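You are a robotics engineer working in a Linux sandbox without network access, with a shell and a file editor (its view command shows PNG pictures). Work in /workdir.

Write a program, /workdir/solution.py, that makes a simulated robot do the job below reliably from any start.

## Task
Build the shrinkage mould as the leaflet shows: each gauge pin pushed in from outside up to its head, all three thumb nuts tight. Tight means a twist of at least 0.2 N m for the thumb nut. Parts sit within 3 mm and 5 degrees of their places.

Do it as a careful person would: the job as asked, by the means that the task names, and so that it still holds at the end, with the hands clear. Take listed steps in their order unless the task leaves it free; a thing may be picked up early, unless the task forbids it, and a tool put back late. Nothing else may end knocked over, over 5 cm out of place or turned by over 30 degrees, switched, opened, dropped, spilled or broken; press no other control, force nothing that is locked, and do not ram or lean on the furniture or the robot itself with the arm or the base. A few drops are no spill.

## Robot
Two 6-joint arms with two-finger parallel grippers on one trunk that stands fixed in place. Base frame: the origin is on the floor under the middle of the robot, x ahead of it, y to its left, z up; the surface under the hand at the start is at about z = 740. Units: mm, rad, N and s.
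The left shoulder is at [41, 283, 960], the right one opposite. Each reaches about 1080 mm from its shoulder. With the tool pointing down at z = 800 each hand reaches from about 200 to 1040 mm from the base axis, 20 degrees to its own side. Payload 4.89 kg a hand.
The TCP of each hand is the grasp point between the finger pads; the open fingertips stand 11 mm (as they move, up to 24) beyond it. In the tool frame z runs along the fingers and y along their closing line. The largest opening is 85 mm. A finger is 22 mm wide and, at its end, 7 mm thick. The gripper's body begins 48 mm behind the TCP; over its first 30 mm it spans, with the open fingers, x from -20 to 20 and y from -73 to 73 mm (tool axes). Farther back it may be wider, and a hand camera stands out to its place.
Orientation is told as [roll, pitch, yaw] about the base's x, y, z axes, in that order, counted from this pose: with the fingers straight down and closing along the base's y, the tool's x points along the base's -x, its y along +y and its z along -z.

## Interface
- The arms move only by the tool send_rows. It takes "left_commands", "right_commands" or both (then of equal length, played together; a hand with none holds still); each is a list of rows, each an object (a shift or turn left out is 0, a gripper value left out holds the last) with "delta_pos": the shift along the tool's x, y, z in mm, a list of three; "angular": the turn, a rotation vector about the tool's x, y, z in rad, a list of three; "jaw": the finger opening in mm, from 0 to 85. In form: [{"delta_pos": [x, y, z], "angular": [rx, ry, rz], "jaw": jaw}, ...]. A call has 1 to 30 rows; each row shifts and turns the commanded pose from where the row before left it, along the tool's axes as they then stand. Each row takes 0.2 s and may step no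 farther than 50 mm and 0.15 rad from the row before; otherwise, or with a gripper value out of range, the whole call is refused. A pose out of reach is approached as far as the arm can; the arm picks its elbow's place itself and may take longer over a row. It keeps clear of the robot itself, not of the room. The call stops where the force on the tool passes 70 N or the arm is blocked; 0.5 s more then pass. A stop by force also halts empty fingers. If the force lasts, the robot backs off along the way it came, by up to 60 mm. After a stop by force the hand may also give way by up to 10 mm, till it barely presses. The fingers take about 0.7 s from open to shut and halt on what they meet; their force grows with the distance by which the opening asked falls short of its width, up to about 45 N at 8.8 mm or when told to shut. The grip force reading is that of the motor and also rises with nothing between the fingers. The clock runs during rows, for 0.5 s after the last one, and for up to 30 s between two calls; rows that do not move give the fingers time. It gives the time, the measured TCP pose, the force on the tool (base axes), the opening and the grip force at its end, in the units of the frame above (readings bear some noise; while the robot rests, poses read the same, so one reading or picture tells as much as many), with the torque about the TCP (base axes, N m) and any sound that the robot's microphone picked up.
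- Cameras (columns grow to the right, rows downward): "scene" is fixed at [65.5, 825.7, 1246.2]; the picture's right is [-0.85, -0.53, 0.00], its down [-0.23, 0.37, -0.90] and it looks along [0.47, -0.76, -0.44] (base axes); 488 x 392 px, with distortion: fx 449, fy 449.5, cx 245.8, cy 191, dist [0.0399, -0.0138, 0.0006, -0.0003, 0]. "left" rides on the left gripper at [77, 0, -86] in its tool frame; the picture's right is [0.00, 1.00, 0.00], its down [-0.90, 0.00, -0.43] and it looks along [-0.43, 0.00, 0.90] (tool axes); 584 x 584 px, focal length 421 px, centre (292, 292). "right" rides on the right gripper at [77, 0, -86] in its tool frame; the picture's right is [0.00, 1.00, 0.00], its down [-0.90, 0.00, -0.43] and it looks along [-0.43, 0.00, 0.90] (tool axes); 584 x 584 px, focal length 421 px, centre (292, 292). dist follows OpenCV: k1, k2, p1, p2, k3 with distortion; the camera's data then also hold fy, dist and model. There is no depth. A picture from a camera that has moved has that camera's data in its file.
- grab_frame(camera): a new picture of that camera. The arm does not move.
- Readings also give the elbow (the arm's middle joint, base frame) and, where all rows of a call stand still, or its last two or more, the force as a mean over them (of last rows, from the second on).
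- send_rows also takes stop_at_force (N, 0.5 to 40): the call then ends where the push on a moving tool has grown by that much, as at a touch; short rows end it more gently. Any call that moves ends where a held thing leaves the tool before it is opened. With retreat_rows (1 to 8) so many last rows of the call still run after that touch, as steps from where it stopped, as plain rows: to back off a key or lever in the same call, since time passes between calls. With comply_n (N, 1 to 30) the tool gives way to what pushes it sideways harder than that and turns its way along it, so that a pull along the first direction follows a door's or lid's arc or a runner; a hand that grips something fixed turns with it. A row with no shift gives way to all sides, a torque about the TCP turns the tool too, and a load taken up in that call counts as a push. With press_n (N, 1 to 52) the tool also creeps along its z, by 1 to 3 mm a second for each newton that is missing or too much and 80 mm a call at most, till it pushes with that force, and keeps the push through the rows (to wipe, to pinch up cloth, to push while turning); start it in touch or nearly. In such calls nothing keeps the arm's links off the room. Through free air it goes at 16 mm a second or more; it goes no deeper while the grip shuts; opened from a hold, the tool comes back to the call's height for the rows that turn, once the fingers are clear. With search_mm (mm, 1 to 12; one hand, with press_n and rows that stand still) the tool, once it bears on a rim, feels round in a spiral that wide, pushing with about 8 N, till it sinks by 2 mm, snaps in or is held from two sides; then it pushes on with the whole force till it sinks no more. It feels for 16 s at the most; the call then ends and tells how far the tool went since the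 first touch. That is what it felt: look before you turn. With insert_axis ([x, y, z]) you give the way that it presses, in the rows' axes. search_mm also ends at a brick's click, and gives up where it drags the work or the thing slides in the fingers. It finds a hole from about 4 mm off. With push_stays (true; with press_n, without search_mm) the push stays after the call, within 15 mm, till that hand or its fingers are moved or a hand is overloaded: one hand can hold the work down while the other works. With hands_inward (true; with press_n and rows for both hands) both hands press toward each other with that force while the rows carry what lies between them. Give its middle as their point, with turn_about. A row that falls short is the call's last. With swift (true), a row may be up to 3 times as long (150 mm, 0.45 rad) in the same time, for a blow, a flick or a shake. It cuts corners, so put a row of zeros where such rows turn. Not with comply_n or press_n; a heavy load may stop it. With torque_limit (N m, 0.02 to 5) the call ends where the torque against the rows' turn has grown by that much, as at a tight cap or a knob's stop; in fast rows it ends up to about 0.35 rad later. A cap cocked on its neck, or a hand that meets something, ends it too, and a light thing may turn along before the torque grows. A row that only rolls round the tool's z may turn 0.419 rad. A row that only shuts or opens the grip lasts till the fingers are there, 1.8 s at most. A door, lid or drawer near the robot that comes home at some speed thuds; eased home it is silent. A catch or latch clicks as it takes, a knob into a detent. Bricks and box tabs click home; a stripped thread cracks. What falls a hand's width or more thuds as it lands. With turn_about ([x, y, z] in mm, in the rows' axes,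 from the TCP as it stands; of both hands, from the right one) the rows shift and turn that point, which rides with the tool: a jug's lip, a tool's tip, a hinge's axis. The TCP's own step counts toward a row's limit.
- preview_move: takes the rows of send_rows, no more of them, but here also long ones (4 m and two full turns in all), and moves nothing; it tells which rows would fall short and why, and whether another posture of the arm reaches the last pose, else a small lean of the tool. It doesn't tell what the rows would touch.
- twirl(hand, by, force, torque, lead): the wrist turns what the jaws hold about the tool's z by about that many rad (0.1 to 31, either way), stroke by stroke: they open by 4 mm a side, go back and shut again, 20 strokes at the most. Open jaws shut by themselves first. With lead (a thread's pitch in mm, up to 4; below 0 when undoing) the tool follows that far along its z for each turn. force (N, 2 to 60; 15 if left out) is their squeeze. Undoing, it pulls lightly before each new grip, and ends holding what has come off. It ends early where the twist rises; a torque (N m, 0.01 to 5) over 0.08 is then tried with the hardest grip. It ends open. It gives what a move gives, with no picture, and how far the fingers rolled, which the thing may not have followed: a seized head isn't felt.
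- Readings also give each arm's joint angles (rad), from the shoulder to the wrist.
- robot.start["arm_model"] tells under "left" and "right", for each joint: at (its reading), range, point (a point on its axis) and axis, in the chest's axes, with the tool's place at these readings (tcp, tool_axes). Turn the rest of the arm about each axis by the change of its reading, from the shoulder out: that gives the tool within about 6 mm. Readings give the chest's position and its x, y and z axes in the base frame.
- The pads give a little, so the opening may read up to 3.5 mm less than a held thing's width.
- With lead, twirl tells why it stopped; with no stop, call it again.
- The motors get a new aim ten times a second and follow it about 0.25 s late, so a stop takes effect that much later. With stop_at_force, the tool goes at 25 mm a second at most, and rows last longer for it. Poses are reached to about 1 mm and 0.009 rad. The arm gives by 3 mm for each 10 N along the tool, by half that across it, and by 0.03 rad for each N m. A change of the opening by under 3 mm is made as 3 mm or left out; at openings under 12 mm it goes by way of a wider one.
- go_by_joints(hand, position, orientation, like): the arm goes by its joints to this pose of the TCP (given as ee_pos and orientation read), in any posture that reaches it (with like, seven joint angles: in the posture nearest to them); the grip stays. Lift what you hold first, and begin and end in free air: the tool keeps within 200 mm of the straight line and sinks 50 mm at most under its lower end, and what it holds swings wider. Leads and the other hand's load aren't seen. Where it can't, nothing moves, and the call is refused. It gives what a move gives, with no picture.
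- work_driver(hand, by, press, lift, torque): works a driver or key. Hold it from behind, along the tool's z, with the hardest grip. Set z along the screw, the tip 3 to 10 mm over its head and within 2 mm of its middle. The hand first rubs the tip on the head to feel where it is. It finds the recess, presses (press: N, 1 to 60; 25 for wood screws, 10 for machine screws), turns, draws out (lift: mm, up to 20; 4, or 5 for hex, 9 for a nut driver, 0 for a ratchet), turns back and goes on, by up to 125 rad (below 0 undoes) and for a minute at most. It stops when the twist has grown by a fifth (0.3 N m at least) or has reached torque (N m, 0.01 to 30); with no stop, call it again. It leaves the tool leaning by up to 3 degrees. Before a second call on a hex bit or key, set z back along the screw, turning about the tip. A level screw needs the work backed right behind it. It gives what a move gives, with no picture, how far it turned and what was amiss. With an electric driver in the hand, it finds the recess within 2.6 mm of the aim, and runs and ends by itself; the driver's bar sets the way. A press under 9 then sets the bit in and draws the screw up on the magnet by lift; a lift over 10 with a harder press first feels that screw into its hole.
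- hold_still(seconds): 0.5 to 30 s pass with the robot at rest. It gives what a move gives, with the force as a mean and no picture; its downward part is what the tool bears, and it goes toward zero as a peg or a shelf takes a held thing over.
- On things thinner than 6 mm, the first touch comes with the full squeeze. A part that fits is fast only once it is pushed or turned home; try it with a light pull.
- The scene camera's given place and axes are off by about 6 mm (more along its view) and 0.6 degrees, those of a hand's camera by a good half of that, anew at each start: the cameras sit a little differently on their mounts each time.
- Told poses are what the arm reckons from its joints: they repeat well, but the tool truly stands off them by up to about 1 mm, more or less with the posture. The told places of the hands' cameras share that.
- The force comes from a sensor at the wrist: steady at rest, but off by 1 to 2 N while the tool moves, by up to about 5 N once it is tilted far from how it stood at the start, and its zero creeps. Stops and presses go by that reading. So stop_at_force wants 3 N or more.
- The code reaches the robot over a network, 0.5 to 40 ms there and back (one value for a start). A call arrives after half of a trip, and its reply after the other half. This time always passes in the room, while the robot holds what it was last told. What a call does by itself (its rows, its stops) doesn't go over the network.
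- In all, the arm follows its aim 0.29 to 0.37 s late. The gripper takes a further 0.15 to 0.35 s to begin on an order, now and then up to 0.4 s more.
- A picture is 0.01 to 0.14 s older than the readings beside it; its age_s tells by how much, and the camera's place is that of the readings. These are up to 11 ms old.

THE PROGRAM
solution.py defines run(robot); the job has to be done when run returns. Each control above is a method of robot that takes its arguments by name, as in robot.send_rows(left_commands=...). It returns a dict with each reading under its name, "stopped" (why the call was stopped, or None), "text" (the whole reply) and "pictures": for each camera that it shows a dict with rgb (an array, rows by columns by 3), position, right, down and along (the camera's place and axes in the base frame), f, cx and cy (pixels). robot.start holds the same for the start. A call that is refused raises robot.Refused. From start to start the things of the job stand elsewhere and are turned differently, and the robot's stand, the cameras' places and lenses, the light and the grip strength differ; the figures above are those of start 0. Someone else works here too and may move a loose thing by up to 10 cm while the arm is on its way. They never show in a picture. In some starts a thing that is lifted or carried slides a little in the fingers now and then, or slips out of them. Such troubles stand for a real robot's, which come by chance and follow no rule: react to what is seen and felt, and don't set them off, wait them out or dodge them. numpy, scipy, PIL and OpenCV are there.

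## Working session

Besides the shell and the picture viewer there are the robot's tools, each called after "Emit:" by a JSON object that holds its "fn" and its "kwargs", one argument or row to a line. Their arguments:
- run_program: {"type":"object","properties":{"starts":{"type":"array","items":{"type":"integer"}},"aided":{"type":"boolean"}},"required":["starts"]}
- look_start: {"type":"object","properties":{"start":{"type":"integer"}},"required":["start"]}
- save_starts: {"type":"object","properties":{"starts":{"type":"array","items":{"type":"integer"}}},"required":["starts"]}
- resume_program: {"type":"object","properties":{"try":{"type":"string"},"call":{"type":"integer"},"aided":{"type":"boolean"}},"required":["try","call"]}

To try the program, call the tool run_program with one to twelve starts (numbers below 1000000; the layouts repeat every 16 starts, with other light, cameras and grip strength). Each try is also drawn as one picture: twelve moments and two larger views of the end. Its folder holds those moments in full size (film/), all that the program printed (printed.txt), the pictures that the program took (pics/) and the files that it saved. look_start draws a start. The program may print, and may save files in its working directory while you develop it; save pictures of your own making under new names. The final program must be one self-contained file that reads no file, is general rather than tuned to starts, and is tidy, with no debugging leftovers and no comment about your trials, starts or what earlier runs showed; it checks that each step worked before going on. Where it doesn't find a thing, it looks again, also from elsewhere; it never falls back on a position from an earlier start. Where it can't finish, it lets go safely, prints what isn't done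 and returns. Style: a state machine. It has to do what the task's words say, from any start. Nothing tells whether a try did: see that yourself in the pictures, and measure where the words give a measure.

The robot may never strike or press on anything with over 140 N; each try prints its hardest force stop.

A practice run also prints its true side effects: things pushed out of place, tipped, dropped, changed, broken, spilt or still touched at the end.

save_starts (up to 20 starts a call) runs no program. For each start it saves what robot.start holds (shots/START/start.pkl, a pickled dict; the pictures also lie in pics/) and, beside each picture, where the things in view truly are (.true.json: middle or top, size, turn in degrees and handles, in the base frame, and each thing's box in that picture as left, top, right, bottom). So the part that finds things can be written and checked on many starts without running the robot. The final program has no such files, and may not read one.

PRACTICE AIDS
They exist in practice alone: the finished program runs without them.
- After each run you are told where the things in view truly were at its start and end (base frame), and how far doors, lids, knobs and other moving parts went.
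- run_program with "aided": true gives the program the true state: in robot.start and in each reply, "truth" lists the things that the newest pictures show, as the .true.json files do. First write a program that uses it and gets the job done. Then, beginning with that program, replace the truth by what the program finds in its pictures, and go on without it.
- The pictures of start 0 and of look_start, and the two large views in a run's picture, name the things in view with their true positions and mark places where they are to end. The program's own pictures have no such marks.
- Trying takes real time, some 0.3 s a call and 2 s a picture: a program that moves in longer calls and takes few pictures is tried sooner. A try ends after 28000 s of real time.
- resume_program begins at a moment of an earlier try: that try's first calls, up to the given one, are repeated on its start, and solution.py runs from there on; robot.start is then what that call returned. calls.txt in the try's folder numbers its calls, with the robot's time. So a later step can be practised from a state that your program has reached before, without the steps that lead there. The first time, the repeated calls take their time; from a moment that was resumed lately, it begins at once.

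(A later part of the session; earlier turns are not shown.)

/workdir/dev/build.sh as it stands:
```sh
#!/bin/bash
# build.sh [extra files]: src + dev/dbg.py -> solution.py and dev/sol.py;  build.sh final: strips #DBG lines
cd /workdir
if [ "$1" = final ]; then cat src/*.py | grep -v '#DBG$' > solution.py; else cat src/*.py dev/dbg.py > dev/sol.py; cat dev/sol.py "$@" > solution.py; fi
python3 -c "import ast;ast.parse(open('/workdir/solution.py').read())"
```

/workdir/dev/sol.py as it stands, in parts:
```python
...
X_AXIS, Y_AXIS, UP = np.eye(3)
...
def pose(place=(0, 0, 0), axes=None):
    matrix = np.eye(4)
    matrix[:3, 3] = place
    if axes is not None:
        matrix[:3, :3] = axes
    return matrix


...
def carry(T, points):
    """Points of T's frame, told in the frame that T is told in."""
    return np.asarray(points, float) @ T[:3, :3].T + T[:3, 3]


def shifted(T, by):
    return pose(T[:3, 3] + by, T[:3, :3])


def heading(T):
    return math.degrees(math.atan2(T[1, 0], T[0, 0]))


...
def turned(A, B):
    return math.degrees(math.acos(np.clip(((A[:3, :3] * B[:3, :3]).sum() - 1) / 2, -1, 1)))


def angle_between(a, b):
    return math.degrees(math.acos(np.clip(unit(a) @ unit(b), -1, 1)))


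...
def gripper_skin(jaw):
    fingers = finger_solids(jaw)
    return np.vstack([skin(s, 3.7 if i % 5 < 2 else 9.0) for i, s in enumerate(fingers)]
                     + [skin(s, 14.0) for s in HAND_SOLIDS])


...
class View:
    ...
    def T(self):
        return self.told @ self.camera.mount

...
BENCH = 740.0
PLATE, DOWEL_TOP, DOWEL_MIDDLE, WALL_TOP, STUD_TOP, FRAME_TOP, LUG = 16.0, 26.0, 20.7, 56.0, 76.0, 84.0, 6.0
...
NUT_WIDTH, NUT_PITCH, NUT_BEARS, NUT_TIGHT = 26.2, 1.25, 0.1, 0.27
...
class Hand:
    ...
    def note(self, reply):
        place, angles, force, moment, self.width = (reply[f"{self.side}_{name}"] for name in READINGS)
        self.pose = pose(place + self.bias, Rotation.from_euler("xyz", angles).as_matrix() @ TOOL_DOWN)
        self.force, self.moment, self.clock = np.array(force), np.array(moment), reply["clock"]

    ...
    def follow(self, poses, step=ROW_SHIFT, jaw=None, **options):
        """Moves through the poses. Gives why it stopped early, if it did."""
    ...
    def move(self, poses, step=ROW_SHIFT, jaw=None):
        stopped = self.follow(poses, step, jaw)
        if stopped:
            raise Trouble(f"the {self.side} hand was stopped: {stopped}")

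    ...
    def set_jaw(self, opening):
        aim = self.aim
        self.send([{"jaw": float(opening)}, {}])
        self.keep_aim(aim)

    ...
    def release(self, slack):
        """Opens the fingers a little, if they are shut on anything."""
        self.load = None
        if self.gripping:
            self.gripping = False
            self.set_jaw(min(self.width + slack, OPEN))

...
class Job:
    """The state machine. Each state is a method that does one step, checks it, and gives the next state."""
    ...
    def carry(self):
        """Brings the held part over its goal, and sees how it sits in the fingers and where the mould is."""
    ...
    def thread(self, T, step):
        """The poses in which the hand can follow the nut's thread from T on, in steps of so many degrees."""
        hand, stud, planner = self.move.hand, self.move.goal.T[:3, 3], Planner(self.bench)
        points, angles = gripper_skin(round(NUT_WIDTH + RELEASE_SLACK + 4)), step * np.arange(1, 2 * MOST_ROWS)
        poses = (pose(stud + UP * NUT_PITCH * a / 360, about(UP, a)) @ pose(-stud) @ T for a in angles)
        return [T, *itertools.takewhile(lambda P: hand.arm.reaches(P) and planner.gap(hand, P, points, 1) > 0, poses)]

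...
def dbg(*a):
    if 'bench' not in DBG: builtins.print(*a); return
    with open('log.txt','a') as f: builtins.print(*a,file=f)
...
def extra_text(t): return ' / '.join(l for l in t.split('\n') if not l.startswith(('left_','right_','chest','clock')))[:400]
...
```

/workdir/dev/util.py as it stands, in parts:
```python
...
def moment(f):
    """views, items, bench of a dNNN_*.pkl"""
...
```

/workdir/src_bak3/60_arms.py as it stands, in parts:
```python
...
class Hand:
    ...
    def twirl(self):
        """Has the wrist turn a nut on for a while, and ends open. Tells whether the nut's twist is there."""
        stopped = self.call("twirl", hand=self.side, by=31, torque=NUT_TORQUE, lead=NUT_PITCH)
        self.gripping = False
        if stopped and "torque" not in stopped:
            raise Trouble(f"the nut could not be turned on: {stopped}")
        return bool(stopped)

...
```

```bash
cd /workdir && for s in 28 29 46 31 32 42 37; do echo "== $s"; grep -h "stroke\|tight \|tighten:\|check: the nut\|MOVE.*('nut'.*held\|filled? ('nut'" runs/011_start$s/log.txt | uniq | awk '/stroke/{printf "%s|",$0; next} {print "\n" $0}' | sed 's/   stroke //g; s/ 0.10 / /g; s/False/F/g; s/True/T/g; s/  */ /g' | grep -v "^$" | cut -c1-700 | grep -v "filled.*0\.[0-3][0-9] \[" | head -24; done
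```

```text
== 28
 MOVE left nut at [710. 180. 770.] -> ('nut', 1) cost 1.7 grip 0.0 open 42 held [ 0. 0. 13.] lean 0/0 cpu 171
 MOVE left nut at [710. 179. 770.] -> ('nut', 1) cost 1.4 grip 0.0 open 42 held [ 0. 0. 13.] lean 0/0 cpu 171
13 F [-0.3 0.4 -0.7] -0.01 -0.01|42 F [ 0. 0.3 -2.3] -0.03 -0.01|42 F [-5.3 2.5 0.2] 0.02 -0.01|42 F [-1.7 -3.6 0.3] 0.01 -0.02|42 F [ -4.2 -11.6 0.3] 0.01 -0.01|42 F [ -8.5 -18.2 0.3] -0.03 -0.01|42 T [-1.1 1.1 0.5] -0.05 -0.02|42 T [ 0.2 -0.8 0.5] -0.03 0.00|42 F [-4.6 -0.1 1.2] 0.00 0.00|42 T [-0.4 0.7 0.4] -0.01 -0.01|
tighten: the fingers did not shut on the nut's head
 filled? ('nut', 1) 0.86 [-1.36 -0.33 -0.35] [0.86 0.86 0.83 0.19 0.21]
 MOVE left nut at [616. 10. 833.] -> ('nut', 1) cost 0.7 grip 0.0 open 42 held [ 0. 0. 13.] lean 0/0 cpu 176
 MOVE left nut at [616. 10. 834.] -> ('nut', 1) cost 0.3 grip 0.0 open 42 held [ 0. 0. 13.] lean 0/0 cpu 176
13 T [3.1 0. 0.1] -0.05 -0.01|30 0.32 T [-0.7 0.6 0.6] -0.11 -0.01|
 tight 0.32 after 1.3 turns, clock 1290
 filled? ('nut', 1) 0.78 [-1.62 -0.41 -0.82] [0.73 0.78 0.42 0.14 0.15]
 MOVE left nut at [760. 180. 770.] -> ('nut', 2) cost 2.3 grip 0.0 open 42 held [ 0. 0. 13.] lean 0/0 cpu 179
 MOVE left nut at [760. 179. 770.] -> ('nut', 2) cost 2.0 grip 0.0 open 42 held [ 0. 0. 13.] lean 0/0 cpu 179
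14 F [-0.2 0.6 -0.6] -0.02 -0.02|42 F [-3.1 3.2 0.2] 0.01 -0.01|42 F [-0.7 -0.2 -1.8] -0.04 -0.01|42 F [-0.2 -0.1 -2. ] -0.04 0.00|42 F [-0.6 0.1 -2.4] -0.01 -0.01|42 F [-2.3 -1.4 -1.5] -0.02 -0.02|42 F [-3.9 1.2 0.3] 0.02 -0.01|42 T [-1.6 1.1 0.9] -0.18 -0.02|30 0.32 T [-0.4 0.3 0.2] -0.09 -0.03|
 tight 0.32 after 7.8 turns, clock 1542
 filled? ('nut', 2) 0.77 [-1.6 -0.79 -0.47] [0.48 0.77 0.59 0.13 0.04]
 MOVE right nut at [710. 180. 770.] -> ('nut', 0) cost 4.6 grip 0.0 open 42 held [ 0. 0. 13.] lean 0/0 cpu 185
 MOVE right nut at [711. 180. 770.] -> ('nut', 0) cost 3.2 grip 0.0 open 42 held [ 0. 0. 13.] lean 0/0 cpu 186
34 F [-4.9 0.9 -0.8] 0.03 -0.01|42 F [-1.3 2. 0.3] 0.02 0.01|42 F [-7. 5.8 0.2] 0.04 0.01|42 F [-3.1 11.3 0.1] 0.02 0.02|43 F [-12. 14.4 0.6] 0.01 0.00|43 F [-11.7 21.4 0. ] -0.02 0.00|41 T [-5.8 -4.1 1.5] -0.01 -0.01|
tighten: the fingers did not shut on the nut's head
 filled? ('nut', 0) 0.83 [-3.72 -0.93 0.24] [0.83 0.83 0.83 0.81 0.17]
 MOVE right nut at [836. -50. 836.] -> ('nut', 0) cost 1.3 grip 0.0 open 42 held [ 0. 0. 13.] lean 0/0 cpu 189
 MOVE right nut at [836. -50. 835.] -> ('nut', 0) cost 0.6 grip 0.0 open 42 held [ 0. 0. 13.] lean 0/0 cpu 189
8 F [-5.5 -4.2 1.4] 0.05 0.02|42 F [-0.1 -8.3 0.8] 0.06 0.02|42 F [ -0.3 -16.3 1. ] 0.08 0.03|42 F [ 5.4 -23.4 0.4] 0.06 0.00|42 T [5.5 3.5 0.3] 0.03 0.03|
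tighten: the fingers did not shut on the nut's head
== 29
 MOVE left nut at [735. 130. 770.] -> ('nut', 1) cost 1.9 grip 0.0 open 42 held [ 0. 0. 13.] lean 0/0 cpu 89
 MOVE left nut at [735. 129. 770.] -> ('nut', 1) cost 1.6 grip 0.0 open 42 held [ 0. 0. 13.] lean 0/0 cpu 89
14 F [-6.4 0.4 -1.2] 0.06 0.03|42 F [-8.5 -6.7 0.1] 0.07 0.04|42 F [ -9.6 -15.1 -0.2] 0.06 0.04|42 F [ -9.1 -26.3 -0.3] 0.02|42 T [-6.6 0.1 2.1] -0.02 0.03|42 F [-2.4 -3.2 -0.3] 0.04 0.02|42 F [-2.9 -2.8 -0.6] 0.05 0.03|42 F [-2.5 -3.5 -0.6] 0.04 0.03|42 F [-3.5 -6.2 -0.3] 0.03 0.03|42 T [ 0.5 3.1 -0.9] -0.15 0.03|30 0.32 T [-0.6 -0.1 -0.1] -0.03 0.03|
 tight 0.32 after 9.7 turns, clock 1078
 filled? ('nut', 1) 0.82 [-3.66 0.61 0.89] [0.82 0.68 0.35 0.09 0.1 ]
check: the nut is not seen in its place
 filled? ('nut', 1) 0.94 [-0.89 -0.14 -0.65] [0.94 0.94 0.64 0.22 0.21]
 MOVE left nut at [565. -41. 833.] -> ('nut', 1) cost 0.7 grip 0.0 open 42 held [ 0. 0. 13.] lean 0/0 cpu 95
 MOVE left nut at [565. -41. 834.] -> ('nut', 1) cost 0.3 grip 0.0 open 42 held [ 0. 0. 13.] lean 0/0 cpu 95
14 T [-1. 0.1 0.1] -0.13 0.04|30 0.32 T [-1.2 -0.2 -0.3] -0.10 0.02|
 tight 0.32 after 1.3 turns, clock 1136
 filled? ('nut', 1) 0.73 [-2.15 -0.07 -0.52] [0.68 0.73 0.45 0.11 0.1 ]
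 MOVE left nut at [710. 130. 770.] -> ('nut', 2) cost 2.3 grip 0.0 open 42 held [ 0. 0. 13.] lean 0/0 cpu 102
 MOVE left nut at [708. 130. 770.] -> ('nut', 2) cost 2.0 grip 0.0 open 42 held [ 0. 0. 13.] lean 0/0 cpu 102
35 F [-1.3 -0.9 -0.7] 0.04 0.04|42 F [-0.7 -0.6 -2.5] 0.04 0.04|42 F [-5.6 -0.9 -0.4] 0.07 0.04|42 F [-4.5 -7. 0.2] 0.07 0.04|42 F [-8.9 -8.6 -0.1] 0.07 0.04|42 F [-12.3 -18.3 0. ] 0.06 0.04|42 T [-1.3 -1.6 -0.2] 0.03 0.05|30 0.32 F [-4.8 -2.9 0.1] 0.06 0.05|42 F [-5.6 -6.4 -0.1] 0.00 0.03|42 F [ -9.4 -13.2 0.3] -0.08 0.04|42 T [-1.6 1.9 -0.1] 0.00 0.02|
tighten: the fingers did not shut on the nut's head
 MOVE left nut at [ 566. -160. 832.] -> ('nut', 2) cost 0.7 grip 0.0 open 42 held [ 0. 0. 13.] lean 0/0 cpu 106
 MOVE left nut at [ 566. -160. 833.] -> ('nut', 2) cost 0.2 grip 0.0 open 42 held [ 0. 0. 13.] lean 0/0 cpu 106
15 T [-1.3 0. 0.2] -0.07 0.05|30 0.32 T [-2. -0.5 0. ] -0.03 0.05|
 tight 0.32 after 1.3 turns, clock 1497
 filled? ('nut', 2) 0.81 [-1.57 -0.67 -0.21] [0.7 0.81 0.46 0.12 0.1 ]
 MOVE left nut at [760. 130. 770.] -> ('nut', 0) cost 3.6 grip 0.0 open 42 held [ 0. 0. 13.] lean 0/0 cpu 112
 MOVE left nut at [760. 129. 770.] -> ('nut', 0) cost 3.3 grip 0.0 open 42 held [ 0. 0. 13.] lean 0/0 cpu 113
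 MOVE right nut at [710. 130. 770.] -> ('nut', 0) cost 3.0 grip 0.0 open 42 held [ 0. 0. 13.] lean 0/0 cpu 121
== 46
 MOVE left nut at [710. 330. 770.] -> ('nut', 0) cost 1.9 grip 0.0 open 42 held [ 0. 0. 13.] lean 0/0 cpu 134
 MOVE left nut at [709. 328. 770.] -> ('nut', 0) cost 1.6 grip 0.0 open 42 held [ 0. 0. 13.] lean 0/0 cpu 134
35 F [ 0.3 4.6 -1.1] 0.00 -0.02|42 F [2.9 6.1 1. ] -0.02 -0.05|42 F [-1.1 15.8 2.2] -0.03 -0.03|42 F [ 2.4 23.3 1.5] -0.10 -0.04|42 T [-1.1 0.1 1.5] -0.08 -0.06|30 0.32 F [1. 4.8 1.3] -0.01 -0.03|42 F [ 1.2 15.2 1. ] -0.15 -0.04|42 T [-0.1 -1.7 0. ] -0.07 -0.04|
tighten: the fingers did not shut on the nut's head
 MOVE left nut at [680. 105. 834.] -> ('nut', 0) cost 1.3 grip 0.0 open 42 held [ 0. 0. 13.] lean 0/0 cpu 138
 MOVE left nut at [680. 105. 836.] -> ('nut', 0) cost 0.5 grip 0.0 open 42 held [ 0. 0. 13.] lean 0/0 cpu 138
35 F [-1.6 2. 1.4] 0.00 -0.04|42 F [-2. 2.4 1.4] -0.03 -0.04|42 T [-2. -0.6 0.5] -0.13 -0.05|30 0.32 T [-0.8 -0.9 0.8] -0.21 -0.02|
 tight 0.32 after 3.6 turns, clock 1460
 filled? ('nut', 0) 0.70 [-1.4 0.99 0.06] [0.45 0.7 0.46 0.06 0.1 ]
 MOVE left nut at [810. 355. 770.] -> ('nut', 2) cost 2.2 grip 0.0 open 42 held [ 0. 0. 13.] lean 0/0 cpu 144
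 MOVE left nut at [810. 354. 770.] -> ('nut', 2) cost 2.0 grip 0.0 open 42 held [ 0. 0. 13.] lean 0/0 cpu 145
 MOVE left nut at [785. 330. 770.] -> ('nut', 2) cost 2.1 grip 0.0 open 42 held [ 0. 0. 13.] lean 0/0 cpu 151
 MOVE left nut at [785. 329. 770.] -> ('nut', 2) cost 1.7 grip 0.0 open 42 held [ 0. 0. 13.] lean 0/0 cpu 151
23 F [-6.3 0. -0.2] 0.01 -0.02|42 F [-1.2 -0.9 -0.7] -0.03 -0.03|42 F [-1.7 -1.1 -0.5] -0.05 -0.03|42 F [-1.6 -0.6 -1.6] -0.05 -0.03|42 F [-0.9 -0.6 -1.2] -0.04 -0.04|42 F [-1.7 -0.7 1.1] 0.00 -0.03|42 F [-1.2 -1.2 -0.9] -0.03 -0.03|42 T [-0.8 -0.6 1.5] -0.18 -0.04|30 0.32 T [-0.3 -0.4 1.2] -0.22 -0.02|
 tight 0.32 after 8.0 turns, clock 1767
 filled? ('nut', 2) 0.77 [-2.11 0.29 0.03] [0.66 0.77 0.3 0.18 0.12]
 MOVE left nut at [760. 330. 770.] -> ('nut', 1) cost 6.0 grip 3.0 open 42 held [ 0. -0. 13.] lean 9/9 cpu 169
 MOVE left nut at [759. 329. 770.] -> ('nut', 1) cost 5.6 grip 3.0 open 42 held [ 0. -0. 13.] lean 9/9 cpu 170
11 F [-4.8 -2.8 -0.2] 0.04 0.02|19 F [-1.1 -6.2 1.6] 0.03 0.00|19 F [-3.2 -0.2 -2.2] 0.05 -0.02|18 F [0.6 2.1 1. ] -0.01 0.02|19 F [1.4 2.1 1.6] 0.00 0.00|19 F [-1.6 4. 1.7] 0.03 0.01|19 F [ 0.5 -1.6 1.7] -0.01 -0.02|19 F [-3.5 1.3 2.4] 0.04 -0.02|19 F [ 3.8 -0.6 1.3] 0.03 0.01|19 F [ 6.8 -3.3 1.1] 0.00 -0.01|19 F [-3. -0.4 4.2] 0.05 0.01|19 F [ 5.8 -2.7 1.3] 0.01 -0.01|19 F [-5.2 0. 2.1] 0.03 0.01|20 F [-2.6 1.2 1.8] 0.03 0.00|19 F [-2.7 0. 2. ] 0.04 0.00|19 T [-0.1 0.2 1.6] -0.15 -0.01|30 0.32 T [-0.5 -1. 0.6] -0.33 -0.05|
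 tight 0.32 after 7.6 turns, clock 2052
 filled? ('nut', 1) 0.90 [-0.07 0.04 1.05] [0.9 0.82 0.2 0.07 0.11]
 filled? ('nut', 0) 0.79 [-0.8 0.57 0.37] [0.74 0.79 0.11 0.07 0.01]
 filled? ('nut', 2) 0.81 [ 0.45 0.21 -0.09] [0.81 0.63 0.17 0.2 0.24]
 filled? ('nut', 1) 0.85 [-0.32 0.54 0.59] [0.85 0.84 0.15 0.19 0.15]
== 31
 MOVE left nut at [660. 180. 770.] -> ('nut', 1) cost 1.8 grip 0.0 open 42 held [ 0. 0. 13.] lean 0/0 cpu 100
 MOVE left nut at [660. 180. 770.] -> ('nut', 1) cost 1.5 grip 0.0 open 42 held [ 0. 0. 13.] lean 0/0 cpu 100
36 F [ 0.3 -0.1 -1.8] 0.02 0.02|42 F [-5.1 -2.8 -7.3] 0.04 0.02|42 F [-3.8 -8.8 -1.2] 0.03 0.02|42 F [ -8.7 -18.2 -0.9] -0.02 0.01|42 T [ 0.8 -0.3 -1.2] -0.02 0.00|30 0.32 F [-3.4 -1.7 -0.6] 0.01 0.00|42 F [-2.1 0. -1.4] 0.04 0.01|42 F [ 1.2 -0.1 -3.7] -0.02 0.01|42 F [-4.9 3.3 -0.8] 0.06 0.02|42 T [ 1.3 0.1 -1. ] -0.15 0.01|30 0.32 F [-4.1 7.6 -0.5] 0.01 0.01|42 T [ 1.9 -1.1 -1.7] -0.03 0.00|30 0.32 F [-2.6 -0.9 -0.8] 0.24 0.00|30 0.32 F [-3.9 11.4 -1.1] 0.23 -0.01|30 0.32 T [-0.2 0.4 -1.4] -0.02 0.00|
 tight 0.32 after 14.2 turns, clock 1126
 filled? ('nut', 1) 0.73 [-1.95 -0.8 -0.1 ] [0.53 0.73 0.29 0.19 0.1 ]
 MOVE left nut at [635. 180. 770.] -> ('nut', 0) cost 2.0 grip 0.0 open 42 held [ 0. 0. 13.] lean 0/0 cpu 105
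 MOVE left nut at [634. 179. 770.] -> ('nut', 0) cost 1.7 grip 0.0 open 42 held [ 0. 0. 13.] lean 0/0 cpu 105
13 F [ 0. -0.1 -2. ] 0.01 0.00|42 F [-0.5 3.1 -1.1] 0.03 0.00|42 F [-3.4 2.6 -2. ] 0.03 0.01|42 F [-1.7 -3.5 -1.3] 0.04 0.01|42 F [-0.7 -6.1 -2. ] 0.04 0.01|42 F [ -2.4 -10.4 -0.9] 0.04 0.00|42 F [ -9.3 -16.4 -1.5] 0.00 0.01|42 T [-1.2 1.3 -0.9] -0.03 0.00|30 0.32 F [-2.9 -2.9 -0.9] 0.01 0.00|42 T [ 0.6 -1. -1.3] -0.10 -0.01|30 0.32 F [-3.3 -1.1 -1.3] 0.18 0.01|30 0.32 F [-3.2 -1.9 -1.1] 0.25 0.00|30 0.32 F [-2.9 -1.4 -1.7] 0.24 0.00|30 0.32 F [-2.1 -1.6 -1.6] 0.25 0.00|30 0.32 F [ 1.2 -0.7 -1.7] -0.01 0.01|42 T [ 0.9 -1.1 -2. ] 0.01 0.00|30 0.32 F [-5.6 -2.4 -1.1] 0.07 -0.01|
tighten: the nut does not get tight
 filled? ('nut', 0) 0.92 [-0.66 -0.73 -0.55] [0.92 0.92 0.91 0.13 0.11]
 MOVE left nut at [753. -52. 833.] -> ('nut', 0) cost 0.7 grip 0.0 open 42 held [ 0. 0. 13.] lean 0/0 cpu 109
 MOVE left nut at [753. -52. 833.] -> ('nut', 0) cost 0.3 grip 0.0 open 42 held [ 0. 0. 13.] lean 0/0 cpu 109
13 T [-0.1 0.3 -2.1] -0.17 0.00|30 0.32 F [-2.6 -2.6 -1.5] 0.03 0.00|42 T [-0.8 -1.2 -0.8] 0.02 0.01|30 0.32 F [-5.9 -1.2 -0.3] 0.11 0.00|30 0.32 F [-2.7 -1.5 -0.4] 0.03 0.00|42 T [-0.4 -0.3 -1.7] -0.05 0.00|30 0.32 F [ 0.5 -1.4 -1.7] -0.01 0.00|42 T [-0.1 -0.5 -1.3] 0.01 0.00|30 0.32 F [ 3.1 -0.6 -1.5] 0.14 0.00|30 0.32 F [-2.3 -1.1 0. ] 0.05 -0.01|42 T [-0.8 -0.6 -0.4] -0.08 0.00|30 0.32 F [-5.4 -1. 0.4] 0.03 -0.02|42 T [ 0.2 -0.8 -1.4] 0.02 0.00|30 0.32 F [-3.1 -1.2 -0.7] 0.08 -0.01|42 T [-0.1 -1. -1.5] 0.01 0.01|30 0.32 F [-2.4 -1.8 -0.3] 0.07 0.00|42 T [ 1. -1. -1.1] -0.02 0.00|
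tighten: the nut does not get tight
 filled? ('nut', 0) 0.92 [-0.87 -0.62 -0.64] [0.92 0.92 0.91 0.19 0.11]
 MOVE left nut at [753. -52. 833.] -> ('nut', 0) cost 0.7 grip 0.0 open 42 held [ 0. 0. 13.] lean 0/0 cpu 112
 MOVE left nut at [753. -52. 833.] -> ('nut', 0) cost 0.3 grip 0.0 open 42 held [ 0. 0. 13.] lean 0/0 cpu 112
13 T [ 1.3 -1.4 -0.7] -0.16 0.02|30 0.32 F [-2. -0.4 -1.4] 0.08 0.03|42 T [ 1.2 -1.2 -1. ] -0.07 0.01|30 0.32 F [-5.7 -0.4 -0.2] -0.02 0.00|42 T [-0.1 -1.6 -0.6] 0.02 0.01|30 0.32 F [ 1.2 -1.8 -1.1] 0.03 0.01|42 T [ 0.6 -1.8 -0.9] 0.01 0.01|30 0.32 F [ 1. -0.9 -1.3] 0.07 0.00|42 T [ 0.9 -1.2 -1.1] 0.00 0.01|30 0.32 F [ 0.6 -1. -0.4] 0.09 0.01|42 T [ 0.9 -0.9 -0.9] 0.03 0.01|30 0.32 F [ 1.3 -1.6 -1.1] 0.07 0.01|42 T [ 0.8 -1.4 -1.3] 0.03 0.01|30 0.32 F [ 1.1 -0.8 -1.3] 0.08 0.00|42 T [ 1.9 -0.7 -1.1] 0.01 0.00|30 0.32 F [ 1.1 -0.4 -0.9] 0.06 0.00|42 T [ 2.5 -0.5 -1.1] 0.03 0.01|
tighten: the nut does not get tight
 filled? ('nut', 0) 0.90 [-1.09 -0.68 -0.62] [0.9 0.9 0.38 0.15 0.14]
 MOVE left nut at [753. -52. 833.] -> ('nut', 0) cost 1.0 grip 0.0 open 42 held [ 0. 0. 13.] lean 0/0 cpu 115
 MOVE left nut at [753. -52. 833.] -> ('nut', 0) cost 0.3 grip 0.0 open 42 held [ 0. 0. 13.] lean 0/0 cpu 116
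13 T [ 0.1 -1.5 -0.5] -0.18 0.01|30 0.32 F [-2.3 -0.9 -0.9] 0.00|30 0.32 F [-3.3 -1.6 -1. ] 0.04 0.00|42 T [ 1.4 -0.7 -1.2] 0.02 0.00|30 0.32 F [-4.8 -2.4 -0.3] 0.06 0.00|42 T [ 0.4 -0.8 -0.7] 0.02 0.00|30 0.32 F [ 0.7 -1.2 -0.7] 0.08 0.00|42 T [ 2.2 -0.3 -0.7] 0.01 0.01|30 0.32 F [ 0.5 -0.6 -0.4] 0.07 -0.01|42 T [ 2.1 0.1 -0.7] 0.03 0.01|30 0.32 F [-2.7 -0.8 -0.8] 0.07 0.00|42 T [ 1.1 -0.8 -0.3] 0.01 0.00|30 0.32 F [-3.5 -0.9 -1.7] 0.07 -0.01|42 T [ 0.6 -0.5 -0.8] -0.02 0.00|30 0.32 F [-5.2 0.1 -1.1] 0.07 0.00|42 T [ 1.5 -0.8 -0.7] -0.04 0.01|30 0.32 F [ 0.1 -0.2 -1.1] 0.07 0.00|
tighten: the nut does not get tight
== 32
 MOVE right nut at [735. 80. 770.] -> ('nut', 1) cost 1.8 grip 0.0 open 42 held [ 0. 0. 13.] lean 0/0 cpu 127
 MOVE right nut at [736. 80. 770.] -> ('nut', 1) cost 1.5 grip 0.0 open 42 held [ 0. 0. 13.] lean 0/0 cpu 127
37 F [ 0.5 3.3 -2.4] -0.02 -0.04|42 F [1. 3.7 0.4] -0.02 -0.02|42 F [1. 4.4 0.6] -0.03 -0.06|42 F [-1.4 0.2 0.7] 0.00 -0.06|42 F [-3. 8. 0.4] 0.01 -0.04|42 F [-4.9 11.5 0.4] 0.00 -0.03|42 F [-9.7 20.9 1. ] -0.04 -0.03|42 T [1.6 0.6 1.4] -0.07 -0.04|30 0.32 F [-0.8 2.9 2.1] -0.03 -0.05|42 T [ 3. -0.2 0.9] -0.07 -0.04|30 0.32 T [0.5 0.6 1.5] -0.18 -0.03|
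 tight 0.32 after 10.3 turns, clock 1333
 filled? ('nut', 1) 0.91 [-0.98 0.14 1. ] [0.46 0.91 0.33 0.13 0.1 ]
 MOVE left nut at [660. 230. 770.] -> ('nut', 2) cost 2.1 grip 0.0 open 42 held [ 0. 0. 13.] lean 0/0 cpu 132
 MOVE left nut at [660. 229. 770.] -> ('nut', 2) cost 1.9 grip 0.0 open 42 held [ 0. 0. 13.] lean 0/0 cpu 132
37 F [ 1. -0.2 -0.4] -0.01 0.00|42 F [ 1.1 -1. -2.3] 0.02 0.01|42 F [ 0.4 -1. -2.8] 0.03 0.00|42 F [ 0.8 -0.8 -2.2] 0.00 0.00|42 F [ 0.7 -0.3 1.1] 0.04 0.01|42 F [ 1.4 -0.7 -3.3] 0.00 0.02|42 F [ 2.2 -3.5 0.8] 0.03 -0.01|42 T [0.1 0.3 1.3] -0.10 0.00|30 0.32 T [ 0.1 -0.3 1. ] -0.22 -0.01|
 tight 0.32 after 8.4 turns, clock 1595
 filled? ('nut', 2) 0.77 [-1.02 -0.39 0.92] [0.55 0.77 0.27 0.15 0.1 ]
 MOVE left nut at [560. 255. 770.] -> ('nut', 0) cost 2.5 grip 0.0 open 42 held [ 0. 0. 13.] lean 0/0 cpu 136
 MOVE left nut at [561. 252. 770.] -> ('nut', 0) cost 2.2 grip 0.0 open 42 held [ 0. 0. 13.] lean 0/0 cpu 137
27 F [10.7 -2.2 -2. ] 0.04 0.01|42 F [ 9.6 12.6 1.4] 0.06 0.00|42 F [13.9 19. 2.9] 0.03 -0.01|42 T [ 0. -0.9 1. ] -0.03 0.00|30 0.32 F [3.4 2.7 0.7] 0.02 0.00|42 F [9.5 6. 1.7] -0.04 -0.01|42 F [15.1 10.6 0.8] -0.11 -0.01|42 T [ 0.9 -3. 0.9] -0.04 0.00|
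tighten: the fingers did not shut on the nut's head
 filled? ('nut', 0) 0.83 [-3.45 0.01 -0.47] [0.83 0.83 0.83 0.83 0.3 ]
 MOVE left nut at [ 522. -113. 835.] -> ('nut', 0) cost 1.4 grip 0.0 open 42 held [ 0. 0. 13.] lean 0/0 cpu 140
 MOVE left nut at [ 522. -113. 835.] -> ('nut', 0) cost 0.5 grip 0.0 open 42 held [ 0. 0. 13.] lean 0/0 cpu 140
5 F [-0.2 3.2 1.8] 0.04 0.00|42 F [ 1.3 -0.9 -1.7] 0.00 -0.02|42 F [ 3.8 -0.1 0.5] 0.02 -0.01|42 T [ 1.9 -0.4 1. ] -0.16 0.00|30 0.32 T [ 1.4 -0.9 0.8] -0.10 -0.01|
 tight 0.32 after 4.0 turns, clock 1946
 filled? ('nut', 0) 0.83 [ 0.06 -1.22 -0.64] [0.67 0.83 0.14 0.1 0.18]
 filled? ('nut', 1) 0.71 [-1.47 -0.34 0.69] [0.51 0.71 0.54 0.16 0.11]
 filled? ('nut', 2) 0.69 [-0.73 -0.37 0.68] [0.63 0.69 0.18 0.15 0.09]
 filled? ('nut', 0) 0.70 [-1.66 -0.22 -0.12] [0.69 0.7 0.12 0.09 0.11]
 filled? ('nut', 1) 0.71 [-1.37 -0.4 0.61] [0.5 0.71 0.38 0.17 0.1 ]
== 42
 MOVE right nut at [635. 155. 770.] -> ('nut', 0) cost 1.3 grip 0.0 open 42 held [ 0. 0. 13.] lean 0/0 cpu 184
 MOVE right nut at [635. 155. 770.] -> ('nut', 0) cost 1.0 grip 0.0 open 42 held [ 0. 0. 13.] lean 0/0 cpu 185
18 F [-5.6 -2.2 -0.4] 0.05 0.03|42 F [4.5 1.3 0. ] 0.04 0.01|42 F [0.4 0.2 0.6] 0.01 0.01|42 F [-1.6 -4.3 -0.7] 0.03 0.00|42 F [ 0.3 -0.4 -2.5] 0.02 0.01|42 F [-3.6 -1.6 -0.2] 0.04 0.02|42 F [ 0. 0.6 -2.5] -0.02 0.01|42 T [-0.6 0.9 -0.7] -0.13 0.02|30 0.32 T [0.5 1.3 0. ] -0.25 0.02|
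 tight 0.32 after 7.9 turns, clock 1432
 filled? ('nut', 0) 0.88 [-1.51 0.2 -0.9 ] [0.44 0.88 0.49 0.13 0.03]
 MOVE left nut at [760. 155. 770.] -> ('nut', 1) cost 2.5 grip 0.0 open 42 held [ 0. 0. 13.] lean 0/0 cpu 192
 MOVE left nut at [759. 153. 770.] -> ('nut', 1) cost 2.2 grip 0.0 open 42 held [ 0. 0. 13.] lean 0/0 cpu 192
21 F [ 5. -2.1 -3.6] -0.02 -0.04|42 F [ 2.7 6.1 -1.8] -0.02 -0.04|42 F [ 7.8 8.9 -1. ] -0.03 -0.06|42 F [19.5 8.8 -1.2] -0.14 -0.07|42 T [ 1. 2.5 -1.4] -0.08 -0.07|30 0.32 F [ 3. 1.8 -1.4] -0.05 -0.06|42 F [-0.8 -0.8 -1.7] -0.02 -0.06|42 F [ 4.2 0.6 -2.1] -0.04 -0.06|42 F [-1. -0.8 -1.4] -0.02 -0.07|42 T [-1. 1.7 -1.1] -0.22 -0.07|30 0.32 T [-0.1 0.8 -1.8] -0.21 -0.07|
 tight 0.32 after 9.9 turns, clock 1710
 filled? ('nut', 1) 0.87 [ 0.03 1.01 -0.17] [0.87 0.86 0.16 0.17 0.26]
 MOVE left nut at [710. 155. 770.] -> ('nut', 2) cost 3.3 grip 0.0 open 42 held [ 0. 0. 13.] lean 0/0 cpu 201
 MOVE left nut at [710. 155. 770.] -> ('nut', 2) cost 3.0 grip 0.0 open 42 held [ 0. 0. 13.] lean 0/0 cpu 202
22 F [ 8.6 0.8 -4.2] -0.04 -0.07|42 F [ 4.9 7.2 -1.7] -0.03 -0.06|42 F [ 8.3 12.9 -0.9] -0.05 -0.07|42 T [-0.1 2.3 -0.8] -0.08 -0.06|30 0.32 F [ 3.3 2. -1.7] -0.05 -0.06|42 F [ 1.1 2.7 -1.8] -0.04 -0.06|42 F [ 1. 3.5 -1.4] -0.06 -0.06|42 F [-1.3 5. -1.8] -0.06 -0.06|42 F [ 1. 3.5 -1.9] -0.04 -0.08|42 T [ 1.6 1.5 -1.8] -0.20 -0.06|30 0.32 T [-1.1 1.5 -1.3] -0.22 -0.06|
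 tight 0.32 after 10.0 turns, clock 1984
 filled? ('nut', 2) 0.80 [-0.6 0.83 -0.13] [0.74 0.8 0.46 0.14 0.11]
 filled? ('nut', 0) 0.72 [ 0.26 -0.23 0.1 ] [0.72 0.72 0.12 0.07 0.08]
 filled? ('nut', 1) 0.82 [-1.04 -0.29 0.71] [0.81 0.82 0.46 0.14 0.13]
 filled? ('nut', 2) 0.79 [-0.92 0.05 0.66] [0.79 0.79 0.27 0.19 0.15]
 filled? ('nut', 0) 0.76 [-1.29 -0.51 -0.46] [0.72 0.76 0.06 0.08 0.08]
 filled? ('nut', 1) 0.85 [-1.44 -0.45 0.38] [0.85 0.85 0.19 0.13 0.14]
 filled? ('nut', 2) 0.89 [-1.23 0.32 0.61] [0.89 0.89 0.85 0.19 0.16]
== 37
 MOVE left nut at [510. 255. 770.] -> ('nut', 1) cost 1.7 grip 0.0 open 42 held [ 0. 0. 13.] lean 0/0 cpu 114
 MOVE left nut at [508. 255. 770.] -> ('nut', 1) cost 1.4 grip 0.0 open 42 held [ 0. 0. 13.] lean 0/0 cpu 115
14 F [-6. -3.8 -1.6] 0.02 0.01|42 F [ -4.6 -12.4 0.4] 0.05 0.01|42 F [-10.4 -18.8 1.2] 0.04 0.02|42 F [ -8.6 -28.9 1.2] 0.04 0.00|42 T [-6.5 -4.7 0.6] -0.06 0.01|43 F [-0.7 -5.6 1.1] 0.00 -0.01|43 F [ 0.9 -4.7 0.5] 0.02 0.00|43 F [ 1.5 -3.4 1. ] 0.01 -0.01|43 F [-1.4 -7.7 1. ] -0.03 -0.01|43 T [-2.1 1. 0.1] -0.22 0.00|30 0.32 T [0.1 0.3 1.3] -0.15 0.00|
 tight 0.32 after 9.8 turns, clock 1195
 filled? ('nut', 1) 0.75 [-3.61 0.39 0.69] [0.75 0.74 0.3 0.12 0.08]
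check: the nut is not seen in its place
 filled? ('nut', 1) 0.90 [-1.01 0.09 -0.47] [0.9 0.9 0.57 0.24 0.26]
 MOVE left nut at [380. 72. 833.] -> ('nut', 1) cost 0.7 grip 0.0 open 42 held [ 0. 0. 13.] lean 0/0 cpu 119
 MOVE left nut at [380. 72. 833.] -> ('nut', 1) cost 0.3 grip 0.0 open 42 held [ 0. 0. 13.] lean 0/0 cpu 120
14 T [0.1 0.2 1.2] -0.26 0.01|30 0.32 T [0.3 0.4 1.4] -0.17 0.00|
 tight 0.32 after 1.3 turns, clock 1252
 filled? ('nut', 1) 0.71 [-3.63 0.43 0.63] [0.71 0.7 0.39 0.08 0.13]
check: the nut is not seen in its place
 filled? ('nut', 1) 0.91 [-1.11 0.04 -0.5 ] [0.91 0.91 0.46 0.21 0.21]
 MOVE left nut at [380. 72. 833.] -> ('nut', 1) cost 0.7 grip 0.0 open 42 held [ 0. 0. 13.] lean 0/0 cpu 123
 MOVE left nut at [380. 72. 833.] -> ('nut', 1) cost 0.3 grip 0.0 open 42 held [ 0. 0. 13.] lean 0/0 cpu 123
14 T [ 0.3 -0.9 1.1] -0.26 0.01|30 0.32 T [0.4 0.5 1.1] -0.18 0.01|
 tight 0.32 after 1.3 turns, clock 1310
 filled? ('nut', 1) 0.73 [-2.8 -0.13 -0.11] [0.54 0.73 0.28 0.08 0.15]
 MOVE left nut at [585. 255. 770.] -> ('nut', 0) cost 2.0 grip 0.0 open 42 held [ 0. 0. 13.] lean 0/0 cpu 126
 MOVE left nut at [586. 256. 770.] -> ('nut', 0) cost 1.7 grip 0.0 open 42 held [ 0. 0. 13.] lean 0/0 cpu 126
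36 F [-0.4 -0.1 0.1] 0.00 0.01|42 F [1.9 1.7 1.2] 0.04 0.01|42 F [ 2.3 2.2 -2. ] 0.05 0.02|42 F [2.3 2. 1. ] 0.04 0.00|42 F [-0.1 3.7 1.8] 0.04 0.00|42 F [4.5 6.5 1.4] 0.03 0.01|42 F [ 6.6 13.7 1.4] 0.01 0.01|42 F [ 6.8 23.8 3.7] -0.02 0.00|42 T [1.7 1. 2.1] 0.00 0.00|30 0.32 F [-0.5 0. 1.4] 0.04 0.01|42 T [ 0.3 -0.5 1. ] -0.13 0.01|30 0.32 F [ 11.5 -31.2 0.3] -0.08 0.00|
tighten: the fingers did not shut on the nut's head
 filled? ('nut', 0) 0.93 [-0.9 0.38 -0.63] [0.93 0.93 0.93 0.34 0.15]
```

```bash
cd /workdir && grep -h "twirl" runs/009_*/log.txt runs/010_*/log.txt 2>/dev/null | cut -c1-330 | awk 'NR<=14'; grep -h "twirl" runs/009_*/log.txt runs/010_*/log.txt | wc -l; grep -n "twirl" -B12 -A14 src_bak3/80_job.py | sed -n 1,70p; grep -n "start_nut\|^\[tighten\|clock" runs/011_start31/log.txt | sed -n '/start_nut/,$p' | head -8; cat dev/resume.sh
```

```text
   call twirl {'hand': 'left', 'by': 31, 'torque': 0.35, 'lead': 1.25} None [ 1.6  0.3 -0.1] 41.2 | fingers rolled: 17.279 / strokes: 7
   twirled [-0.67  0.14  6.6 ] [ 1.6  0.3 -0.1]
   call twirl {'hand': 'left', 'by': 31, 'torque': 0.35, 'lead': 1.25} None [ 1.7  0.  -0.2] 41.2 | fingers rolled: 15.708 / strokes: 6
   twirled [-0.19  0.21  5.9 ] [ 1.7  0.  -0.2]
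   call twirl {'hand': 'left', 'by': 31, 'torque': 0.35, 'lead': 1.25} the twist at the wrist rose to the torque asked for [ 1.7  0.2 -0.2] 40.3 | fingers rolled: 4.887 / strokes: 4 / stopped: the twist at the wrist rose to the torque asked for
   twirled [-0.35  0.09  6.  ] [ 1.7  0.2 -0.2]
   call twirl {'hand': 'left', 'by': 31, 'torque': 0.35, 'lead': 1.25} None [1.9 0.3 0.1] 39.7 | fingers rolled: 18.151 / strokes: 7
   twirled [ 1.07  0.15 11.85] [1.9 0.3 0.1]
   call twirl {'hand': 'left', 'by': 31, 'torque': 0.35, 'lead': 1.25} None [2.1 0.1 0.7] 40.3 | fingers rolled: 15.708 / strokes: 6
   twirled [ 2.13 -0.15  8.95] [2.1 0.1 0.7]
   call twirl {'hand': 'left', 'by': 31, 'torque': 0.35, 'lead': 1.25} the twist at the wrist rose to the torque asked for [1.7 0.  0.3] 39.7 | fingers rolled: 6.615 / strokes: 5 / stopped: the twist at the wrist rose to the torque asked for
   twirled [-1.16  0.47  7.85] [1.7 0.  0.3]
   call twirl {'hand': 'right', 'by': 31, 'torque': 0.35, 'lead': 1.25} None [-0.3  0.8  0.6] 39.7 | fingers rolled: 18.151 / strokes: 7
   twirled [-0.84 -0.77  3.81] [-0.3  0.8  0.6]
371
351-        return self.tighten
352-
353-    def tighten(self):
354-        """Turns the nut down until its twist is there, with the fingertips kept above the frame."""
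355-        hand = self.move.hand
356-        held = hand.load.T  #DBG
357-        hand.load, upright = None, hand.aim[2, 2] < -0.999
358-        for _ in range(MOST_TURNINGS):
359-            rise = BENCH + FRAME_TOP + (5.5 if upright else 2.0) - carry(hand.aim, hand.outline())[:, 2].min()
360-            if rise > (3.0 if hand.gripping else 0.5):
361-                hand.release(RELEASE_SLACK)
362-                hand.move([shifted(hand.aim, rise * UP)])
363:            tight = hand.twirl() if upright else self.turn_leaning(hand, self.move.goal.T[:3, 3])
364:            dbg('   twirled', (hand.pose @ held - self.move.goal.T)[:3, 3], hand.force, 'rise %.1f' % rise)  #DBG
365-            if tight:
366-                self.let_go(hand)
367-                return self.check
368-        raise Trouble("the nut does not get tight")
369-
370-    def turn_leaning(self, hand, stud):
371-        """Some strokes round a stud that the hand reaches only when it leans. Tells whether the nut got tight."""
372-        planner, points, middle = Planner(self.bench), gripper_skin(round(self.move.grip.opening)), hand.aim
373-
374-        def arc(angles):
375-            poses = (pose(stud + UP * NUT_PITCH * a / 360, about(UP, a)) @ pose(-stud) @ middle for a in angles)
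376-            return list(itertools.takewhile(lambda T: hand.arm.reaches(T) and planner.gap(hand, T, points, 1) > 0, poses))
377-
378-        back, on = arc(range(0, 75, 7)), arc(range(0, -75, -7))
508:[start_nut]
511:[tighten]
531:   tight 0.32 after 14.2 turns, clock 1126
533:   clock 1127
537:   state at clock 1126.9
554:   state at clock 1163.5
568:[start_nut]
571:[tighten]
#!/bin/bash
# resume.sh runs/NNN_startS/state_CCCC.pkl : builds a solution that resumes from that state; prints the call to resume at
cd /workdir; echo "DBG['resume']='$(base64 -w0 $1)'" > /tmp/resume.py; dev/build.sh /tmp/resume.py $2
c=$(basename $1 .pkl | sed 's/state_0*//'); awk -v c=$c '$2<c+1{l=$0} END{print l}' $(dirname $1)/calls.txt
```

```bash
cd /workdir && cat > dev/x_nut.py <<'EOF'
def x_tighten(self):
    hand = self.move.hand; hand.load=None
    stud=self.move.goal.T[:3,3]
    def show(tag,want=None):
        d=hand.pose[:3,3]-stud
        dbg(tag,'pos',d,'yaw %.1f lean %.2f'%(heading(hand.pose),angle_between(hand.pose[:3,2],-UP)),'aim-pose',(hand.aim-hand.pose)[:3,3],'%.2f'%turned(hand.aim,hand.pose),
            ('want-pose %s %.2f'%((want-hand.pose)[:3,3],turned(want,hand.pose)) if want is not None else ''),'F',hand.force,'M %.3f'%hand.moment[2],'w',hand.width)
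    show('start')
    T0=hand.aim
    def level(T): return shifted(T,UP*(BENCH + FRAME_TOP + 3.0 - carry(T, gripper_skin(round(NUT_WIDTH)))[:, 2].min()))
    hand.release(8); show('open')
    back=self.thread(level(T0),8); hand.move(back); show('back',back[-1])
    first=back[-1]
    for k in range(12):
        arc=self.thread(first,-8)
        hand.set_jaw(NUT_WIDTH-5); hand.gripping=True; show('grip',first)
        st=hand.follow(arc[1:20],torque_limit=0.1); show('mid',arc[19])
        if not st: st=hand.follow(arc[20:],torque_limit=0.1); show('end',arc[-1])
        hand.release(8); show('open')
        hand.aim=hand.pose
        i=min(range(len(arc)),key=lambda i:turned(arc[i],hand.pose)+ (0 if st else (len(arc)-i)*10))
        hand.move(arc[:i+1][::-1]); show('back',first)
        if st: break
    m0=hand.moment[2]
    hand.set_jaw(0); hand.gripping=True; show('hard')
    arc=self.thread(first,-2)
    for P in arc[1:45]:
        hand.follow([P]); dbg('  fine yaw %.1f lag %.2f M %.3f'%(heading(hand.pose),turned(P,hand.pose),hand.moment[2]-m0),hand.force,hand.width)
    for P in arc[14:44][::-1]:
        hand.follow([P]); dbg('  back yaw %.1f lag %.2f M %.3f'%(heading(hand.pose),turned(P,hand.pose),hand.moment[2]-m0),hand.force,hand.width)
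    for P in arc[15:59]:
        hand.follow([P]); dbg('  fine yaw %.1f lag %.2f M %.3f'%(heading(hand.pose),turned(P,hand.pose),hand.moment[2]-m0),hand.force,hand.width)
    hand.release(8)
    for tq in (0.25,0.3,0.35,0.5):
        r=hand.robot.twirl(hand=hand.side,by=3,torque=tq,lead=1.25); hand.note(r); dbg('twirl',tq,extra_text(r['text']))
    return None
Job.tighten=x_tighten
EOF
ls runs/011_start31/state_11*; dev/resume.sh runs/011_start31/state_1163.pkl dev/x_nut.py; grep -n " 116[0-9]\.[0-9] s" runs/011_start31/calls.txt
```

```text
runs/011_start31/state_1126.pkl
runs/011_start31/state_1163.pkl
561 1163.5 s send_rows
559:559 1160.5 s send_rows
560:560 1161.9 s send_rows
561:561 1163.5 s send_rows
562:562 1168.0 s send_rows
563:563 1168.1 s grab_frame
564:564 1169.5 s send_rows
565:565 1169.5 s grab_frame
```

Emit:
{"fn": "resume_program", "kwargs": {
  "try": "011_start31",
  "call": 561
}}

```text
start 31: the program ran to its end; ended at 1558 s after 189 calls; force stops 0; side effects: none; picture: runs/012_start31/film.png
truly, at the start (base frame, mm): mould base middle [643.0, -51.0, 778.0], turned -90.0 degrees; mould wall middle [567.0, -335.0, 760.0], turned -95.0 degrees; mould wall middle [657.0, -388.0, 768.0], turned -95.0 degrees; mould wall middle [737.0, -330.0, 768.0], turned -94.0 degrees; mould wall middle [767.0, -301.0, 768.0], turned -94.0 degrees; end block middle [807.0, -147.0, 760.0], turned 81.0 degrees; gauge pin middle [644.0, 435.0, 748.0], turned -93.0 degrees; end block middle [457.0, -31.0, 760.0], turned 137.0 degrees; gauge pin middle [510.0, 215.0, 748.0], turned 101.0 degrees; end block middle [579.0, -204.0, 760.0], turned -94.0 degrees; gauge pin middle [436.0, 174.0, 750.0], turned -172.0 degrees; end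 block middle [835.0, -365.0, 760.0], turned -1.0 degrees; gauge pin middle [449.0, -217.0, 748.0], turned -120.0 degrees; end block middle [537.0, -564.0, 760.0], turned -119.0 degrees; end block middle [473.0, -578.0, 760.0], turned -43.0 degrees; gauge pin middle [502.0, -312.0, 756.0], turned 77.0 degrees
truly, at the end (base frame, mm): mould base middle [643.0, -51.0, 778.0], turned -90.0 degrees; mould wall middle [568.0, -51.0, 776.0], turned 90.0 degrees; mould wall middle [618.0, -51.0, 776.0], turned 90.0 degrees; mould wall middle [719.0, -51.0, 776.0], turned -90.0 degrees; mould wall middle [668.0, -51.0, 776.0], turned 90.0 degrees; end block middle [693.0, -140.0, 776.0], turned 90.0 degrees; gauge pin middle [643.0, 39.0, 776.0], turned 90.0 degrees; end block middle [593.0, 37.0, 776.0], turned 90.0 degrees; gauge pin middle [693.0, 40.0, 776.0], turned 91.0 degrees; end block middle [594.0, -140.0, 776.0], turned -90.0 degrees; gauge pin middle [593.0, 40.0, 776.0], turned 90.0 degrees; end block middle [644.0, -140.0, 776.0], turned -90.0 degrees; end block middle [643.0, 38.0, 776.0], turned -90.0 degrees; gauge pin middle [693.0, -142.0, 776.0], turned -90.0 degrees; end block middle [693.0, 38.0, 776.0], turned -90.0 degrees; filling frame middle [644.0, -52.0, 810.0], turned -90.0 degrees
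```

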